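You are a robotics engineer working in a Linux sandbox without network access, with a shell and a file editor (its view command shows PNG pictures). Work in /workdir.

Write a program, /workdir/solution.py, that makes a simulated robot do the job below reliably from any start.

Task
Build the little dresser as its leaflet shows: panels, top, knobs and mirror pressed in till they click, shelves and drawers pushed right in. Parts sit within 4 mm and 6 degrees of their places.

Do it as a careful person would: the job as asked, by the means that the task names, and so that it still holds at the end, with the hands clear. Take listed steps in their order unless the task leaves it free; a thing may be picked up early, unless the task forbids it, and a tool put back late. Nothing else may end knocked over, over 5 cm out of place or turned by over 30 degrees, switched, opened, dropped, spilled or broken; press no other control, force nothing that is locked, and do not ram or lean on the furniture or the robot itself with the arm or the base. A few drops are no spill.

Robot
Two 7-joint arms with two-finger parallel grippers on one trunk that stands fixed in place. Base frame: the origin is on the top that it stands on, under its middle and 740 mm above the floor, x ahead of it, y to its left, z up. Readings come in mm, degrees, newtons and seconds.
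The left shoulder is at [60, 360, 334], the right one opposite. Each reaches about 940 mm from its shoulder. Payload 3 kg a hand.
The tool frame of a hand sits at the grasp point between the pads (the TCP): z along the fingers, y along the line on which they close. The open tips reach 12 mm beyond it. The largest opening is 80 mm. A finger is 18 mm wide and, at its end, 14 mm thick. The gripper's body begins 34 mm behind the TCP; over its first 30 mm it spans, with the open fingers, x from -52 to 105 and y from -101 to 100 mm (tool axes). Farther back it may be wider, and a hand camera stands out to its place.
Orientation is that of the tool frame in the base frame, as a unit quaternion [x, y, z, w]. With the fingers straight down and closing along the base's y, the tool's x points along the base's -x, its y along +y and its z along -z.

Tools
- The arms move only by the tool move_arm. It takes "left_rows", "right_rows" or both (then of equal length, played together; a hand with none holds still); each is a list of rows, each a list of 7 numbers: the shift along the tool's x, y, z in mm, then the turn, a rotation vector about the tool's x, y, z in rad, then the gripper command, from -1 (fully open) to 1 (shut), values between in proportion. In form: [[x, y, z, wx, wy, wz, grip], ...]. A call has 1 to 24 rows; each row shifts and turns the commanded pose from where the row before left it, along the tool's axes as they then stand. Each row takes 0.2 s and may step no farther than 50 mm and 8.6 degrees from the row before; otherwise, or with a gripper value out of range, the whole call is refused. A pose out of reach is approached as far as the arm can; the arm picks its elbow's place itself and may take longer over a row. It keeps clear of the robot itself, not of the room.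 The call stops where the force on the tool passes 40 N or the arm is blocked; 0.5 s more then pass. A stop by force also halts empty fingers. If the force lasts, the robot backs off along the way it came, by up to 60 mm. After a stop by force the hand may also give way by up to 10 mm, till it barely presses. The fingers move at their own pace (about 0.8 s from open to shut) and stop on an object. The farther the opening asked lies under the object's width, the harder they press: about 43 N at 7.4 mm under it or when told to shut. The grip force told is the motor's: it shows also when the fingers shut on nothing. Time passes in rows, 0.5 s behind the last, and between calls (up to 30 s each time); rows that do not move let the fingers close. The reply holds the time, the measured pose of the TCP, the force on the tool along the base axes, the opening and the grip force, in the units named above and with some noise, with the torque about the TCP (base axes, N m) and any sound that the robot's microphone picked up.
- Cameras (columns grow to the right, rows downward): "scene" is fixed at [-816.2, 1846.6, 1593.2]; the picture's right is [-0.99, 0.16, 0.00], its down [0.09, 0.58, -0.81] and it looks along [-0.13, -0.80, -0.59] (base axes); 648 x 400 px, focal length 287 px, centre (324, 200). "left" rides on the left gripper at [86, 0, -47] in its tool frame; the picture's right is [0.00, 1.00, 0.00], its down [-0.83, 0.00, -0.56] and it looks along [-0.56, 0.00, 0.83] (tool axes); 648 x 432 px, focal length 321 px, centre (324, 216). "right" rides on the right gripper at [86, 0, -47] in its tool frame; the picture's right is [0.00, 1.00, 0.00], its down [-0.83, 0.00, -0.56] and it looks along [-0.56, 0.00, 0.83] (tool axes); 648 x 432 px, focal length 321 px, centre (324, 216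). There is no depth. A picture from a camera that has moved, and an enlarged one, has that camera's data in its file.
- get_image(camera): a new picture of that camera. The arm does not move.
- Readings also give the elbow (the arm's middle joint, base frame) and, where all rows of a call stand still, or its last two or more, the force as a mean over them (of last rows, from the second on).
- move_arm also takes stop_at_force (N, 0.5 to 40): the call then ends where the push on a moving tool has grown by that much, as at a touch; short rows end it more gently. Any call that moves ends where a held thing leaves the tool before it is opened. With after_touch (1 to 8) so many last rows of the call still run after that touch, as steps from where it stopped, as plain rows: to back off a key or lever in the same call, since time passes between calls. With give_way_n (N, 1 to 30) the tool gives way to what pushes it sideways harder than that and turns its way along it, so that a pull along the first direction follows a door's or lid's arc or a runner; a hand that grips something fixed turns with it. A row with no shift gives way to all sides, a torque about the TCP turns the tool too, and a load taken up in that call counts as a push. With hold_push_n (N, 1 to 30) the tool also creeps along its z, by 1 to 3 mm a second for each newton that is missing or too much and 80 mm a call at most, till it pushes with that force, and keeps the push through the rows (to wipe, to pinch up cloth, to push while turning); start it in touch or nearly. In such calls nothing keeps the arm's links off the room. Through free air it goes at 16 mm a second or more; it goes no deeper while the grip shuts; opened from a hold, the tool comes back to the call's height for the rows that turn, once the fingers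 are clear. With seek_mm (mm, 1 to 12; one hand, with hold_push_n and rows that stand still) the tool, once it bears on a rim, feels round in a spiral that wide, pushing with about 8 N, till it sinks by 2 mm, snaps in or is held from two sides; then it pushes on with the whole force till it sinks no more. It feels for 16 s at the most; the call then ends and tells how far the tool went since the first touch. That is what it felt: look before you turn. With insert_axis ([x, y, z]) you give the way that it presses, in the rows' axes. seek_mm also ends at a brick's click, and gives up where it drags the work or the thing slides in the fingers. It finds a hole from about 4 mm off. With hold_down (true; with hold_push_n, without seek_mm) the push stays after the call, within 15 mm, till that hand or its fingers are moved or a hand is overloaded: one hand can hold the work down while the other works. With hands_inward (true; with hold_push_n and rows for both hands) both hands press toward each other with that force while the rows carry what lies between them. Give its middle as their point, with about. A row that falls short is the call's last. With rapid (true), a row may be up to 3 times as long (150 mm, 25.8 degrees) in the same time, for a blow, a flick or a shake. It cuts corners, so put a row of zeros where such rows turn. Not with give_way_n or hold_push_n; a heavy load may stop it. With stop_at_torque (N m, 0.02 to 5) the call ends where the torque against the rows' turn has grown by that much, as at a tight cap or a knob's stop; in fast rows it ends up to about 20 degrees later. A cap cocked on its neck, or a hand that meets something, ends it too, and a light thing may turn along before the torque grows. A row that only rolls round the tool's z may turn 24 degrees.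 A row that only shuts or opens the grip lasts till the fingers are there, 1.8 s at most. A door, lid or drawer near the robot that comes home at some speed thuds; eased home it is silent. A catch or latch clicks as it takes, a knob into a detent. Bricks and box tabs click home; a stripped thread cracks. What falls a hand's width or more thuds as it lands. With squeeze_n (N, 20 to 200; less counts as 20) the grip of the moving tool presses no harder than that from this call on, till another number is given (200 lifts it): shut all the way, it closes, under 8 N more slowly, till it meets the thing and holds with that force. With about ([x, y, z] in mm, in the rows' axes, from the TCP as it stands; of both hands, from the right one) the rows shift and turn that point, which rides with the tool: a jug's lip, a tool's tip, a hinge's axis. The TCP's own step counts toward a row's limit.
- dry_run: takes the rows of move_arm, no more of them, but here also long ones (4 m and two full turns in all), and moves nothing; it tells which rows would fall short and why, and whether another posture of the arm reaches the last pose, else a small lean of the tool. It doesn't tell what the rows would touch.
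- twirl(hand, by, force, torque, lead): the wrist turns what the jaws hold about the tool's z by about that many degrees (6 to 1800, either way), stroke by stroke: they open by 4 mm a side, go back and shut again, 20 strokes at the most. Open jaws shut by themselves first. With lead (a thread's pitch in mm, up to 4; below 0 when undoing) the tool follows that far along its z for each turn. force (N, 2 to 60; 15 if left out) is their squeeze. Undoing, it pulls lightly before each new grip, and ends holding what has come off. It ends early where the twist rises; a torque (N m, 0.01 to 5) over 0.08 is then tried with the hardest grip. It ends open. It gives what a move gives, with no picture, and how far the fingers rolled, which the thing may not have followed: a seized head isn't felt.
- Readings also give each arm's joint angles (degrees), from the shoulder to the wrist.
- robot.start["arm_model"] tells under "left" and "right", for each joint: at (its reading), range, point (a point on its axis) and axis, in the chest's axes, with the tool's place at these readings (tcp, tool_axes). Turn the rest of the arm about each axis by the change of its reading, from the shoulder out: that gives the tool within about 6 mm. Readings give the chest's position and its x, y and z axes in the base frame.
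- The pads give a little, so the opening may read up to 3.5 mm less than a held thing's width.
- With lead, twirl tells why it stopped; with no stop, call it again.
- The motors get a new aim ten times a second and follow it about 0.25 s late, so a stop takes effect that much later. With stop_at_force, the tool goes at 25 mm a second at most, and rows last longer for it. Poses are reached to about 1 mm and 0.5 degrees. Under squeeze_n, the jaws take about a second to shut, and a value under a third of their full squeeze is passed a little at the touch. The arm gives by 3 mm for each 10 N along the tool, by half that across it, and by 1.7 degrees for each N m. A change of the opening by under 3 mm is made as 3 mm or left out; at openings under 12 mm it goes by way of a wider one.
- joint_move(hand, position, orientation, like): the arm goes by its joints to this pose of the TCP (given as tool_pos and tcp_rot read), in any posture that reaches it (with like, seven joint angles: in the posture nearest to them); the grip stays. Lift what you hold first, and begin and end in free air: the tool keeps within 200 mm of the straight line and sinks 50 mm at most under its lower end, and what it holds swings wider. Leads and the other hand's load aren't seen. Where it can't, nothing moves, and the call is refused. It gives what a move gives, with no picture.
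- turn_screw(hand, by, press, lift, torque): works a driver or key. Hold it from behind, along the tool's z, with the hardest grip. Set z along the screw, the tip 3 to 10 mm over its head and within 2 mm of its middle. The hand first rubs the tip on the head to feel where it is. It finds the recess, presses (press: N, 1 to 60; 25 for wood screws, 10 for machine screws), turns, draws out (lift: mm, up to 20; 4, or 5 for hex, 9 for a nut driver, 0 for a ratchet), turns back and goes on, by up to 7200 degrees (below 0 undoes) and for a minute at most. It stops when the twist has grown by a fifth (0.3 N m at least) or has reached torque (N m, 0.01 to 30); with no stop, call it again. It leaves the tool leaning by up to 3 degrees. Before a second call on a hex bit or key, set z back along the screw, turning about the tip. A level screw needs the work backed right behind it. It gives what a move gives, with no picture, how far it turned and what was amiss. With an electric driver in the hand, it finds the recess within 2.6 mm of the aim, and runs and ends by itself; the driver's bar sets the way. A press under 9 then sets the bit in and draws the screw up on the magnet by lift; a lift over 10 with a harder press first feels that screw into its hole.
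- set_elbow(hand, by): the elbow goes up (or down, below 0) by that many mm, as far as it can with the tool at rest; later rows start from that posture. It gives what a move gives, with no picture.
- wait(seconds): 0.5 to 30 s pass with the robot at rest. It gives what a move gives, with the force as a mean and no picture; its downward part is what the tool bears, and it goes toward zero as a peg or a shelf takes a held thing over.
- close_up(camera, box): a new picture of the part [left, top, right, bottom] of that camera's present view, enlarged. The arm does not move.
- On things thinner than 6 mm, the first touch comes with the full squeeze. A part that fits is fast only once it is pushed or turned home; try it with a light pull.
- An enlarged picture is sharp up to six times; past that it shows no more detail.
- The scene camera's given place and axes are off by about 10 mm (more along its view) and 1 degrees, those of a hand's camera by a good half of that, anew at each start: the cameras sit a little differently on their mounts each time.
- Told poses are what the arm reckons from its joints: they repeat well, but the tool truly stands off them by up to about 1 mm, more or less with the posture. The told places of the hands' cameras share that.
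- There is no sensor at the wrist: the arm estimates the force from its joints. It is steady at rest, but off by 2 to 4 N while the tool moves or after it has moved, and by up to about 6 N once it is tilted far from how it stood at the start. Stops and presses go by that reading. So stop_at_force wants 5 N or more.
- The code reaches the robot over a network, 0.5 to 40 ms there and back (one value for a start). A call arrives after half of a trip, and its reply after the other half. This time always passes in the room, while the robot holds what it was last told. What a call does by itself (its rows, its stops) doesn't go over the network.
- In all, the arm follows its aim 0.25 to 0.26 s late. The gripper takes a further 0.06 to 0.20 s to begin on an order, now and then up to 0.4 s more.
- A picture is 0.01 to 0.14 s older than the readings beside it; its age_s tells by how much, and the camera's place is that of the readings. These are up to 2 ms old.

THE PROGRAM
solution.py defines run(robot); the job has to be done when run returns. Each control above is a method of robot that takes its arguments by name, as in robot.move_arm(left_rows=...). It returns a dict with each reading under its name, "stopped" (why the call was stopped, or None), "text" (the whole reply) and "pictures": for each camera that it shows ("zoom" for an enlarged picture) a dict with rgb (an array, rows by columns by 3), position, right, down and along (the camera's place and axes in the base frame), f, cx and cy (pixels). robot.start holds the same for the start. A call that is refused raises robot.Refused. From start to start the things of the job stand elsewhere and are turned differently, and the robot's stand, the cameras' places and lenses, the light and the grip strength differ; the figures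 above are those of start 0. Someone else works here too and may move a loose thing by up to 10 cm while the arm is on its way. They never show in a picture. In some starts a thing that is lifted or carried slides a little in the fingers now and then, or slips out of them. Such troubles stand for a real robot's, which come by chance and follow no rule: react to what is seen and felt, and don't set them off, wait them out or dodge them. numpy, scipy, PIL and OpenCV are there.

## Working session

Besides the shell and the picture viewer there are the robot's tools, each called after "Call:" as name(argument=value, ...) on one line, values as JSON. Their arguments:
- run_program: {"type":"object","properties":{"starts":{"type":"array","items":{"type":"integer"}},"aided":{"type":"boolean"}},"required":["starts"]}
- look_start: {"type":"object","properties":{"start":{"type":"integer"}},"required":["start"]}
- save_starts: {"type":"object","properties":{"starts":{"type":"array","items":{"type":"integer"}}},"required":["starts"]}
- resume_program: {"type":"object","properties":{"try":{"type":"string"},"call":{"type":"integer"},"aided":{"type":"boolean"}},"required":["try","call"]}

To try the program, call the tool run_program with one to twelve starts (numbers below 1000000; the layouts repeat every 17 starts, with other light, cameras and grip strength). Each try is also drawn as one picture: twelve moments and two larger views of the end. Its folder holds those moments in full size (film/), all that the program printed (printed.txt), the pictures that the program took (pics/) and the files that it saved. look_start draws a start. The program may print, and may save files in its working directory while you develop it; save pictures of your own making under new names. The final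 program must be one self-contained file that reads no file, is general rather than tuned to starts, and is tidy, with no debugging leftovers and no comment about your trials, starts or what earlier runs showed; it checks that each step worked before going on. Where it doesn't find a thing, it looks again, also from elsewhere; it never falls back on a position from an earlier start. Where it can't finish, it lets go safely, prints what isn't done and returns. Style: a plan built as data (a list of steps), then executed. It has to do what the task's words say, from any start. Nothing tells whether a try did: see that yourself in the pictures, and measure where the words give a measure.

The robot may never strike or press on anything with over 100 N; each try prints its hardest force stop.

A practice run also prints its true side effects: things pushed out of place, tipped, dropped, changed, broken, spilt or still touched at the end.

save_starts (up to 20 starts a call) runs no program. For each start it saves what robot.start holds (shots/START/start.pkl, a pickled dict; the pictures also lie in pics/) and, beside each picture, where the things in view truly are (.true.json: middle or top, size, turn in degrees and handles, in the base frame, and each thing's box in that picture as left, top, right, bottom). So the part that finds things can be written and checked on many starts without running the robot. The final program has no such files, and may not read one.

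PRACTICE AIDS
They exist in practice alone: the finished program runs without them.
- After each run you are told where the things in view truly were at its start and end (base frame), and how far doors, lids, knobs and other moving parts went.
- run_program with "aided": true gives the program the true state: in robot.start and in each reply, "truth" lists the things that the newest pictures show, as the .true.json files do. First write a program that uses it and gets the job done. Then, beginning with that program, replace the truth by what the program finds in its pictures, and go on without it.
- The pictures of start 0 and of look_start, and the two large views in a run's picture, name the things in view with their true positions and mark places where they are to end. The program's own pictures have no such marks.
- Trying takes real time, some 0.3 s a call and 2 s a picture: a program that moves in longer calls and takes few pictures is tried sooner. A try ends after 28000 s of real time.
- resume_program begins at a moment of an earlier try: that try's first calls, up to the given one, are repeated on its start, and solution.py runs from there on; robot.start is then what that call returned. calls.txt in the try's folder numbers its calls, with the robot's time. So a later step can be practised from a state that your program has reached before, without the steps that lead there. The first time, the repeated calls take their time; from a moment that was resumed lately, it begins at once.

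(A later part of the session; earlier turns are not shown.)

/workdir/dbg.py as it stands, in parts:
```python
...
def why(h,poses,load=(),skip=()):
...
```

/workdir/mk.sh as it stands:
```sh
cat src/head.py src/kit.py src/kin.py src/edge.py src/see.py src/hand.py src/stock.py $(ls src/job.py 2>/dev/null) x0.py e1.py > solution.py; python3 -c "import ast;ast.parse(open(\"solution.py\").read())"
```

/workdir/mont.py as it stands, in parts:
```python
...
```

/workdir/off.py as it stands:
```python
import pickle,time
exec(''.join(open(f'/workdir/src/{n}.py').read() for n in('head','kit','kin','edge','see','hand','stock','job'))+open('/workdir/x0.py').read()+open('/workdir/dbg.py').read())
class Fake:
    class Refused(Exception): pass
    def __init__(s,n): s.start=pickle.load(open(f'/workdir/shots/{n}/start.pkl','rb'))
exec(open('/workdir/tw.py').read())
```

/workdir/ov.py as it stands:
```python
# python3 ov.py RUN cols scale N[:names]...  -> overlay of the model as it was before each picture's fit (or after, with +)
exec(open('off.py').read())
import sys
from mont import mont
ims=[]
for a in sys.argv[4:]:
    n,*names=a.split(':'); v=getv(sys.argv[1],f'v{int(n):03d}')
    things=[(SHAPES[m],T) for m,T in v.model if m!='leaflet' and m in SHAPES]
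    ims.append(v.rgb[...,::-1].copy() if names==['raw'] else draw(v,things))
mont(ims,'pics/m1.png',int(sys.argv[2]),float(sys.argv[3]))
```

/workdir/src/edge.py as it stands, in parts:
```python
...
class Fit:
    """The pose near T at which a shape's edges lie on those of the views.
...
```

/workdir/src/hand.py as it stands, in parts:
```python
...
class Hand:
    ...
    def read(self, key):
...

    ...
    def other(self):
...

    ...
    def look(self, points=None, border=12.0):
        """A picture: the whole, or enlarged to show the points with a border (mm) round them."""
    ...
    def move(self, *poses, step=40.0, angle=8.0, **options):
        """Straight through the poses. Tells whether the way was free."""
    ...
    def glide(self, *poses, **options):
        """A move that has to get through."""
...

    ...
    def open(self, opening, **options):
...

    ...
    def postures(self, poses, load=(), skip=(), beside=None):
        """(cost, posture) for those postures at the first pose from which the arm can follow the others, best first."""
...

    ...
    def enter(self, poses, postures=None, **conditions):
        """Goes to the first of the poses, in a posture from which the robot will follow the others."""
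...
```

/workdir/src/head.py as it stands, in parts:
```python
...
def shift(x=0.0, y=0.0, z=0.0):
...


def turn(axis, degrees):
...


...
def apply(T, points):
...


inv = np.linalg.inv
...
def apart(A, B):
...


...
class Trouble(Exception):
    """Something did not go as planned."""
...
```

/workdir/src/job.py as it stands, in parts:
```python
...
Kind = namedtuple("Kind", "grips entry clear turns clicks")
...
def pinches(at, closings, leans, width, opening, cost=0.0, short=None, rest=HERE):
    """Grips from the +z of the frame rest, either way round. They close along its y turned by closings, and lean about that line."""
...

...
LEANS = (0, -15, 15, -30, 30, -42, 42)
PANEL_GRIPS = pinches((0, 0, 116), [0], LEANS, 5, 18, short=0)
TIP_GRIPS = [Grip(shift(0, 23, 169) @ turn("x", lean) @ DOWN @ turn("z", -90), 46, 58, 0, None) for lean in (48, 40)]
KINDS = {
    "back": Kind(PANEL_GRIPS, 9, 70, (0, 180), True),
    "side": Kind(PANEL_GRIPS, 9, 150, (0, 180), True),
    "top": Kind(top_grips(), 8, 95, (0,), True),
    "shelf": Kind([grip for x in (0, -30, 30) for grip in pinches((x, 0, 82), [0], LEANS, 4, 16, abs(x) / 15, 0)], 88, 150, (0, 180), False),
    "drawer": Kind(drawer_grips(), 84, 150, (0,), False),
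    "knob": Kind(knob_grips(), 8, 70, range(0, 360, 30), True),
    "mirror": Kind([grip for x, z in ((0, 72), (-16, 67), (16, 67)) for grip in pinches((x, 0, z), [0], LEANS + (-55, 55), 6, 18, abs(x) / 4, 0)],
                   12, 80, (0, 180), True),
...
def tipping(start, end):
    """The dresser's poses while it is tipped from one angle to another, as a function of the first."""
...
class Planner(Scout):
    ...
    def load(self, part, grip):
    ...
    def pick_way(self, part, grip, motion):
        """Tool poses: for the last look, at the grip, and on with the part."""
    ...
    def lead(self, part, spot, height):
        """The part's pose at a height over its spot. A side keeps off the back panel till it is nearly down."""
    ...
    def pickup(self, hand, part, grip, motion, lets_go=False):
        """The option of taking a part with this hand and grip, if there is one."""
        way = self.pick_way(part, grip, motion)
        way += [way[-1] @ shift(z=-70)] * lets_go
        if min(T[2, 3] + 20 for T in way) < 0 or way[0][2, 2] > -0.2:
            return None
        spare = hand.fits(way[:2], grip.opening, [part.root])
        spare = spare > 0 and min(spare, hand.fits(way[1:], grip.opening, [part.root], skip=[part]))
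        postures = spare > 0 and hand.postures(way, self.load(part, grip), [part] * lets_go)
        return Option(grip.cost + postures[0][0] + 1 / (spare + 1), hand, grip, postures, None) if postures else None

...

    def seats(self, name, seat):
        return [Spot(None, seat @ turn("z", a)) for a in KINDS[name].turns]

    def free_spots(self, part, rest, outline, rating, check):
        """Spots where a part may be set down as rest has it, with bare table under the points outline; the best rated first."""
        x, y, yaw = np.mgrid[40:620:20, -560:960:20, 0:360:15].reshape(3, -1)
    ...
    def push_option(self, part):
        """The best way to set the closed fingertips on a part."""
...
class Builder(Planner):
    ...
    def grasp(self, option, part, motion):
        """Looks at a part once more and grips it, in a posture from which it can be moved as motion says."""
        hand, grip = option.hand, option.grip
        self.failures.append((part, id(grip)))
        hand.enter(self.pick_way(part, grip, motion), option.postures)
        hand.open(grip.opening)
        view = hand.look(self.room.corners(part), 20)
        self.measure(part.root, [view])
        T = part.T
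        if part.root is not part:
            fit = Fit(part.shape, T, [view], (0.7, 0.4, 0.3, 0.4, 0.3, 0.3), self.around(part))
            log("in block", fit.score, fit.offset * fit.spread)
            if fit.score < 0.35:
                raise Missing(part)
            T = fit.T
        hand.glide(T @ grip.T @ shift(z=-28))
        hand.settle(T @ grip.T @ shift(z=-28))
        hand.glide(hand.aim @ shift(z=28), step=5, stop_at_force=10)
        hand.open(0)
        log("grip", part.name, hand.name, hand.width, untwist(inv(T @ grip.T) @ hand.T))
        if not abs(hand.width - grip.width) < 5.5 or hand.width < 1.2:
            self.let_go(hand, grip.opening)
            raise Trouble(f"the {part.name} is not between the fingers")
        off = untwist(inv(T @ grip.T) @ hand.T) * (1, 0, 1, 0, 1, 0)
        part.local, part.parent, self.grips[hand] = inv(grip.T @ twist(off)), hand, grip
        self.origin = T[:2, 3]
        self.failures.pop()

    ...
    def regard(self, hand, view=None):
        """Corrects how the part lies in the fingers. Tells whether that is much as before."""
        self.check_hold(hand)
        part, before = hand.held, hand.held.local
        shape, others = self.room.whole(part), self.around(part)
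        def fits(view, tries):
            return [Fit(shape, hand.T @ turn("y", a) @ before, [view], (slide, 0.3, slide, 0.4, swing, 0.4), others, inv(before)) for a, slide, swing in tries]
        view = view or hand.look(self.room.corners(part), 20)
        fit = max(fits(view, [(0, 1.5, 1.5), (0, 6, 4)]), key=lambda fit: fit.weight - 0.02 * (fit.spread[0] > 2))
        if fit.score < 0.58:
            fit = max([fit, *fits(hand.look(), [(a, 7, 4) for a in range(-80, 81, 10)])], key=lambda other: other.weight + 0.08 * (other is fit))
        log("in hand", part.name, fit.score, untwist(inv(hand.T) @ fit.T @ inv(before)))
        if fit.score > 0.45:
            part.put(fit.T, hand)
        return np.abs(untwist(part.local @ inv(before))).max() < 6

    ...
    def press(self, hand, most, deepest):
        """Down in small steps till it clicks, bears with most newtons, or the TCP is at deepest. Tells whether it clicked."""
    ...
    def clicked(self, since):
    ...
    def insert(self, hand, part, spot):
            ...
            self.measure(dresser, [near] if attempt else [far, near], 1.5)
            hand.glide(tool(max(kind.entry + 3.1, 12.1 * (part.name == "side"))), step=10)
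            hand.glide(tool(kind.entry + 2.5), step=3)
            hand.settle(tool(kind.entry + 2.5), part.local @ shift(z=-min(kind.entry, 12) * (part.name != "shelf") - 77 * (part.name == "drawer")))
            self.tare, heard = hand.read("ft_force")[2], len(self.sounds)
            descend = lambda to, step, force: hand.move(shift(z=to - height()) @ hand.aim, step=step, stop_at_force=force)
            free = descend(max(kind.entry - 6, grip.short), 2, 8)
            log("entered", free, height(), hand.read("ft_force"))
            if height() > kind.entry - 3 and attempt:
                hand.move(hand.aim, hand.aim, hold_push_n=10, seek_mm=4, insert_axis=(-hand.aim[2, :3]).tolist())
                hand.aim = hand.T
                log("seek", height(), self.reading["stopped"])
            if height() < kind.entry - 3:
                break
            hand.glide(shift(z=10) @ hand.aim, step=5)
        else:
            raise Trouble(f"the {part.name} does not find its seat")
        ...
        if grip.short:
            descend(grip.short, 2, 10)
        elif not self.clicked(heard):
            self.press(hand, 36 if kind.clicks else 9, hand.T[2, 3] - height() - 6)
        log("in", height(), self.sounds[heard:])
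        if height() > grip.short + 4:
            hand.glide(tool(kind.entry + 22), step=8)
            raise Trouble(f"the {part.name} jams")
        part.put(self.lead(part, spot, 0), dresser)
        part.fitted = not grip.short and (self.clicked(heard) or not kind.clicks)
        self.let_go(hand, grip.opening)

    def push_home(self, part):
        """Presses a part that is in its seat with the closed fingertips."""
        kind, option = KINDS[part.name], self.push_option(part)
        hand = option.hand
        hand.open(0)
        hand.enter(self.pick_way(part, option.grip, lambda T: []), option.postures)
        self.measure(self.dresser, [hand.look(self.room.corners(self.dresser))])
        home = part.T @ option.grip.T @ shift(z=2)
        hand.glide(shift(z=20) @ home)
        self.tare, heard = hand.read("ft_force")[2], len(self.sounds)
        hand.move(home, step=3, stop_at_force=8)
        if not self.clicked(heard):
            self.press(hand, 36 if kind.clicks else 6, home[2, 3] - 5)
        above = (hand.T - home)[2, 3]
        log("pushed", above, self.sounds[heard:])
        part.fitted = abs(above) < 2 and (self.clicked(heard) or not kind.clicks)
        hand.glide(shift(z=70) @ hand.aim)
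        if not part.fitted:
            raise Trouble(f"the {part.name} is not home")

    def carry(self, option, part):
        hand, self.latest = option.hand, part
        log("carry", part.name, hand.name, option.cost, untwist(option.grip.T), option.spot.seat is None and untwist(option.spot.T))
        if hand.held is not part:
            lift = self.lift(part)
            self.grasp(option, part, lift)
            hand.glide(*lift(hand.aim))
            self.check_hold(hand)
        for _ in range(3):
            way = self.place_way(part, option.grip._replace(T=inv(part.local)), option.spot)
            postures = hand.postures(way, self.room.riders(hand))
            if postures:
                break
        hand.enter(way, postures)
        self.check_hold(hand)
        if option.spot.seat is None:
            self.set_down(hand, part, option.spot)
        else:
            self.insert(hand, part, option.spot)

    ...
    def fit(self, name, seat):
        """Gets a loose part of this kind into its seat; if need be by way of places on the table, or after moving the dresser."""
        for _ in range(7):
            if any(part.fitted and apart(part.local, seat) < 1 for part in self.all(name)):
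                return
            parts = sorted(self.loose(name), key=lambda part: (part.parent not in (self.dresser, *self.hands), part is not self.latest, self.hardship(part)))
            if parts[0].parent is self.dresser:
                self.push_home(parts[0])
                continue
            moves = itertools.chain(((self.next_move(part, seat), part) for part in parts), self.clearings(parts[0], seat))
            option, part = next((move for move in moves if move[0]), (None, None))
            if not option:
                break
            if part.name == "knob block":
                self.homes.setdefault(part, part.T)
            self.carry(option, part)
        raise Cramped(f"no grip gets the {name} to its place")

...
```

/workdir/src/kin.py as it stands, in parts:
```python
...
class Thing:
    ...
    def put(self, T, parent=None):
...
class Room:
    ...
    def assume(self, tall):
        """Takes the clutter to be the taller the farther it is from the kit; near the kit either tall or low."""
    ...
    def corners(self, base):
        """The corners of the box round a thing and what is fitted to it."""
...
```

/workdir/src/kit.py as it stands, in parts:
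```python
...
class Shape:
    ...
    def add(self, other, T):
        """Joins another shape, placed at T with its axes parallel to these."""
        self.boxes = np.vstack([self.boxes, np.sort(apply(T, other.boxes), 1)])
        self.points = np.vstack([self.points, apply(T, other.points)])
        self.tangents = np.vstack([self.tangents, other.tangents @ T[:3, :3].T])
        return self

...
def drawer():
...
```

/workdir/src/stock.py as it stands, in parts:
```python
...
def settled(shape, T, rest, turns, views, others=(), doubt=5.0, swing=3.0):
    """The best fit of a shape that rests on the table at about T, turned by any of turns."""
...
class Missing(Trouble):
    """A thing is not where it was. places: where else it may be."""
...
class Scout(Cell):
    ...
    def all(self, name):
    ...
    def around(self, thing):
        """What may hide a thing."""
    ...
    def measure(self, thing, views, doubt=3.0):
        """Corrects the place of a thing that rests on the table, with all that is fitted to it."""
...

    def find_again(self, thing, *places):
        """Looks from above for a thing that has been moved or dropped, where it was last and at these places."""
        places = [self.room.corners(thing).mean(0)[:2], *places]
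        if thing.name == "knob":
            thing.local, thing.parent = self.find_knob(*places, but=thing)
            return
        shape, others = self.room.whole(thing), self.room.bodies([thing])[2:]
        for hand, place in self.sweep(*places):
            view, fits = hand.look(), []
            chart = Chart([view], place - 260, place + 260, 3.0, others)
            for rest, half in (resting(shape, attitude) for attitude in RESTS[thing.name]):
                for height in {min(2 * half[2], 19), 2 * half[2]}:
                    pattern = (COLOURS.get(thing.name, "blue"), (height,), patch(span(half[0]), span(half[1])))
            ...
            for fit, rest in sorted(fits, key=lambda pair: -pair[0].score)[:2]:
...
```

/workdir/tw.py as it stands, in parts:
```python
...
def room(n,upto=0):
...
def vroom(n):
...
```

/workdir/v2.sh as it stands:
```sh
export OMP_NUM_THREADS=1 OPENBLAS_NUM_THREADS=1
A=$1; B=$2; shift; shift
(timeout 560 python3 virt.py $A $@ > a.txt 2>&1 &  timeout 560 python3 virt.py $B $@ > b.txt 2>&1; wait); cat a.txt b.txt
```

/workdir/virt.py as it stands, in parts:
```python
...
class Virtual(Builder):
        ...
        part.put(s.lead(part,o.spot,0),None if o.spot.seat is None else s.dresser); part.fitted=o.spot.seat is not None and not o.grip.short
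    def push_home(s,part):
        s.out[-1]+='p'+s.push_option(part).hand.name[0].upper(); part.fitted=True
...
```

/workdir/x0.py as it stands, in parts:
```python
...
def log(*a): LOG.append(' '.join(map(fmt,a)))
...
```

View /workdir/pics/m1.png

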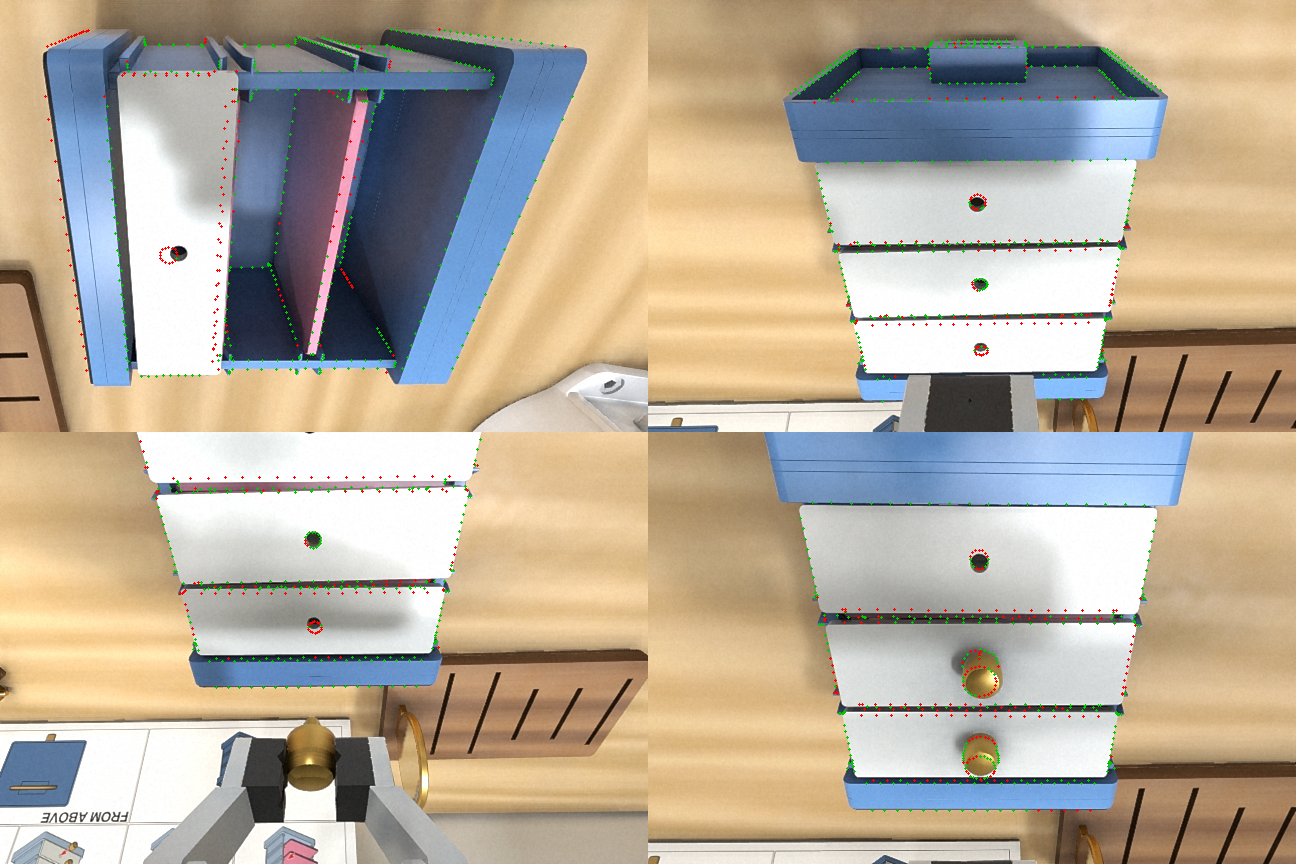

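```bash
cd /workdir && python3 - <<'E'
s=open('src/kit.py').read()
s=s.replace('''        self.points = np.vstack([self.points, apply(T, other.points)])
        self.tangents = np.vstack([self.tangents, other.tangents @ T[:3, :3].T])
''','''        if other.round == self.round:
            self.points = np.vstack([self.points, apply(T, other.points)])
            self.tangents = np.vstack([self.tangents, other.tangents @ T[:3, :3].T])
''')
open('src/kit.py','w').write(s)
s=open('src/stock.py').read()
s=s.replace('''    def find_again(self''','''    def adjust(self, part, view, spread):
        """Corrects how a part sits in its block or in the dresser. Tells whether it is there."""
        fit = Fit(part.shape, part.T, [view], spread, self.around(part))
        log("adjust", part.name, fit.score, fit.offset * fit.spread)
        if fit.score > 0.42:
            part.put(fit.T, part.parent)
        return fit.score > 0.42

    def find_again(self''')
open('src/stock.py','w').write(s)
s=open('src/job.py').read()
s=s.replace('''        T = part.T
        if part.root is not part:
            fit = Fit(part.shape, T, [view], (0.7, 0.4, 0.3, 0.4, 0.3, 0.3), self.around(part))
            log("in block", fit.score, fit.offset * fit.spread)
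            if fit.score < 0.35:
                raise Missing(part)
            T = fit.T
''','''        if part.root is not part and not self.adjust(part, view, (0.7, 0.4, 0.3, 0.4, 0.3, 0.3)):
            raise Missing(part)
        T = part.T
''')
s=s.replace('''            return [Fit(shape, hand.T @ turn("y", a) @ before, [view], (slide, 0.3, slide, 0.4, swing, 0.4), others, inv(before)) for a, slide, swing in tries]
''','''            return [Fit(shape, hand.T @ turn("y", a) @ before, [view], (slide, 0.3, slide * (slide > 2 or not shape.round), 0.4, swing, 0.4),
                        others, inv(before) @ turn("y", -61)) for a, slide, swing in tries]
''')
s=s.replace("fit.weight - 0.02 * (fit.spread[0] > 2))","fit.weight - (0.08 if shape.round else 0.02) * (fit.spread[0] > 2))")
s=s.replace('''    def seats(self, name, seat):
''','''    def seats(self, name, seat):
        """The spots in which a part may fill a seat. A knob's is wherever its drawer has settled."""
        holes = [drawer.local @ shift(y=18.5) for drawer in self.all("drawer") if drawer.fitted and name == "knob"]
        seat = next((hole for hole in holes if apart(hole, seat) < 8), seat)
''')
s=s.replace("apart(part.local, seat) < 1 for","apart(part.local, seat) < 8 for")
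s=s.replace("if height() > kind.entry - 3 and attempt:",'if height() > kind.entry - 3 and (attempt or part.name == "knob"):')
s=s.replace('''        part.put(self.lead(part, spot, 0), dresser)
        part.fitted = not grip.short and (self.clicked(heard) or not kind.clicks)
''','''        part.fitted = self.clicked(heard) if kind.clicks else not grip.short
        part.put(self.lead(part, spot, 0 if part.fitted else max(height(), 0)), dresser)
''')
a=s.index("    def push_home"); b=s.index("    def carry(")
s=s[:a]+'''    def push_home(self, part, seat):
        """Presses a part that is in its seat with the closed fingertips."""
        kind, option, dresser = KINDS[part.name], self.push_option(part), self.dresser
        hand, way = option.hand, self.pick_way(part, option.grip, lambda T: [])
        hand.open(0)
        hand.enter(way, option.postures)
        view = hand.look(self.room.corners(dresser))
        self.measure(dresser, [view])
        self.adjust(part, view, (1, 1, 1 if kind.clicks else 5, 0.5, 0.5, 0.5))
        home = shift(z=(dresser.T @ seat - part.T)[2, 3]) @ part.T
        tool = home @ option.grip.T @ shift(z=2)
        hand.glide(shift(z=25) @ tool)
        self.tare, heard = hand.read("ft_force")[2], len(self.sounds)
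        hand.move(tool, step=3, stop_at_force=8)
        if not self.clicked(heard):
            self.press(hand, 36 if kind.clicks else 7, tool[2, 3] - 5)
        above = (hand.T - tool)[2, 3]
        log("pushed", above, self.sounds[heard:])
        part.fitted = abs(above) < (2 if self.clicked(heard) or not kind.clicks else 0.8)
        hand.glide(way[0])
        if not part.fitted:
            raise Trouble(f"the {part.name} is not home")
        part.put(home, dresser)
        self.adjust(part, hand.look(self.room.corners(part)), (1, 1, 0, 0.3, 0.3, 0.5))

'''+s[b:]
s=s.replace("self.push_home(parts[0])","self.push_home(parts[0], seat)")
s=s.replace("PANEL_GRIPS = pinches((0, 0, 116), [0], LEANS, 5, 18, short=0)","PANEL_GRIPS = pinches((0, 0, 104), [0], [0], 5, 18, short=0) + pinches((0, 0, 116), [0], LEANS, 5, 18, 0.7, 0)")
s=s.replace('''Kind([grip for x in (0, -30, 30) for grip in pinches((x, 0, 82), [0], LEANS, 4, 16, abs(x) / 15, 0)], 88''','''Kind([grip for x, z in ((0, 76), (0, 82), (-30, 82), (30, 82)) for grip in pinches((x, 0, z), [0], LEANS, 4, 16, abs(x) / 15 + z / 8 - 9.5, 0)],
                  88''')
s=s.replace("for x, z in ((0, 72), (-16, 67), (16, 67)) for grip in pinches((x, 0, z), [0], LEANS + (-55, 55), 6, 18, abs(x) / 4, 0)]","for x, z in ((0, 62), (0, 72), (-16, 67), (16, 67))\n                    for grip in pinches((x, 0, z), [0], LEANS + (-55, 55), 6, 18, abs(x) / 4 + z / 14 - 4.4, 0)]")
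open('src/job.py','w').write(s)
s=open('virt.py').read()
s=s.replace("def push_home(s,part):","def push_home(s,part,seat):")
open('virt.py','w').write(s)
E
sh v2.sh 0,2 9,11 1 99 100; sh mk.sh
```

```text
0 bacL4 sidL4 sidL4 topR7 pliR7* (13s) tipR2 sheL4 sheL4 draL10* draL9pR (6s) draR8* draR7* draL5pL (12s) draR11* draL5pR knoL4 (7s) knoL12* knoL6pR (8s) knoL13* knoL8pR (6s) tipR2 mirL4
2 bacL6 sidL5 sidL4 topR7 tipR5 sheR4 sheR4 draL7* draL8pR (6s) draL10* draL6pR (6s) draR7* draL6* draR5pR (9s) knoR5 (8s) knoL8* knoL9pR (9s) LOW knoL5* knoL11* knoL8pR (15s) knoL4* LOW !!16 no tip 1s
9 bacL5 sidR6 sidL4 topR5 pliR7* (12s) tipR2 sheL4 sheR4 draR10* draL4pL (5s) draL8* draL4pR (5s) draL7* draR8* draR5pR (8s) knoR10* knoL8pL (17s) LOW knoL6* knoL9* knoL6pR (24s) knoR9pR knoL8* tipR2 mirL6
11 bacL4 sidL4 sidL4 topR4 pliR7* (7s) tipR2 sheL4 sheR4 draL8* draL6pR draL7* draR6* draL4pR (10s) draR8* draL9* draR5pR (7s) knoL11* knoL6pR (6s) knoL11* knoL6pR (6s) knoL11* knoL7pR (5s) tipR2 mirL4
```

```bash
cd /workdir && cat t5.py; sed -n '/^def why/,/^def getv/p' dbg.py; sed -n '/^def pick_table/,/^def /p' dbg.py | head -20
```

```text
exec(open('off.py').read())
from mont import mont
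import sys
ims=[]
for a in sys.argv[1:]:
    n,name=a.split(':'); n=int(n); b=vroom(n); b.room.assume(False); print(n)
    for p in b.loose(name): o=best_picks(b,p,8)
    if name=='knob': best_picks(b,b.all('knob block')[0],8)
    x,y=p.T[:2,3]; r=170 if name=='knob' else 270
    im=plan_pic(b,None,res=r/180,lim=((x-r,x+r),(y-r,y+r))); cv2.putText(im,str(n),(5,20),0,.7,(0,0,0),2); ims.append(im[:356,:356])
mont(ims,'pics/m1.png',len(ims),1)
def why(h,poses,load=(),skip=()):
    arm,poses=h.arm,trace(poses,40,10)
    q,good=arm.solve(poses[-1],h.rng.uniform(arm.lo,arm.hi,(200,7)),40,0.3); q=q[good]
    way=[q[np.unique(np.rint(q/0.2),axis=0,return_index=True)[1]]]; n=[len(way[0])]
    for goal in poses[-2::-1]:
        if len(way[0]):
            q,good=arm.solve(goal,way[0],6); good&=(np.abs(q-way[0]).max(1)<0.5)&(arm.slack(q)>4); last=way[0]; way=[s[good] for s in [q]+way]; n.append(int(good.sum()))
            if not good.any(): print('   died at',np.round(np.degrees(q[np.argmax(arm.slack(last))])))
    print(h.name,n)
    if len(way[0]):
        q,shape=np.concatenate(way),(len(way),-1); balls=np.concatenate(arm.links(q)[2:],1)
        print('   room',h.room.gap(balls,h.room.bodies([h,*skip])).reshape(shape).min(0)[:8],'own',h.elbow_room(q,skin_balls(load,40,10),h.neighbour(h.other.rest)).reshape(shape).min(0)[:8],'noload',h.elbow_room(q,np.empty((0,4)),h.neighbour(h.other.rest)).reshape(shape).min(0)[:8])
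def getv(run,tag):
```

```bash
cd /workdir && cat > t6.py <<'E'
exec(open('off.py').read())
b=vroom(2); d=b.dresser
for tall in (True,False):
  b.room.assume(tall)
  for h in b.hands[1:]:
    for g in TIP_GRIPS:
        way=b.pick_way(d,g,tipping(90,0)); way+=[way[-1]@shift(z=-70)]
        print(h.name,h.fits(way[:2],g.opening,[d]),h.fits(way[1:],g.opening,[d],skip=[d]),[round(c,1) for c,q in h.postures(way,b.load(d,g),[d])][:3],[round(c,1) for c,q in h.postures(way[::-1],b.load(d,g),[d])][:3])
        if tall: why(h,way,b.load(d,g),[d])
E
python3 t6.py
```

```text
right 2.416311972236935 15.090775216632203 [] []
   died at [ 71.  77.   7.  27. -19. 116. -18.]
right [51, 50, 44, 43, 24, 24, 24, 24, 24, 24, 24, 24, 24, 24, 24, 24, 24, 24, 0]
right 2.544458327407181 15.322726263643396 [] []
   died at [ 71.  79.   7.  30. -21. 119. -17.]
right [46, 42, 38, 18, 16, 16, 16, 16, 16, 16, 16, 16, 16, 16, 16, 16, 16, 16, 0]
right 2.416311972236935 15.090775216632203 [] []
right 2.544458327407181 15.322726263643396 [] []
```

```bash
cd /workdir && sed -i 's/way += \[way\[-1\] @ shift(z=-70)\] \* lets_go/way += [way[-1] @ shift(z=-105)] * lets_go/' src/job.py && sh mk.sh && cat > sm.sh <<'E'
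# sh sm.sh RUN -> short summary of each try
for d in runs/$1*/; do echo "$(basename $d): $(awk '/^done/{k=$2;ok=$3;c=$5} END{print "step",k,ok,c}' $d/log.txt)"; awk '/^  pic/{p=$2} /^==/{s=$2} /^TROUBLE|^LOST|pop|thud|crack|^seek/{l=substr($0,1,110); if(l!=last) print "   ",s,"#"p,l; last=l}' $d/log.txt | head -${2:-14}; done
E
```

```text
(no output)
```

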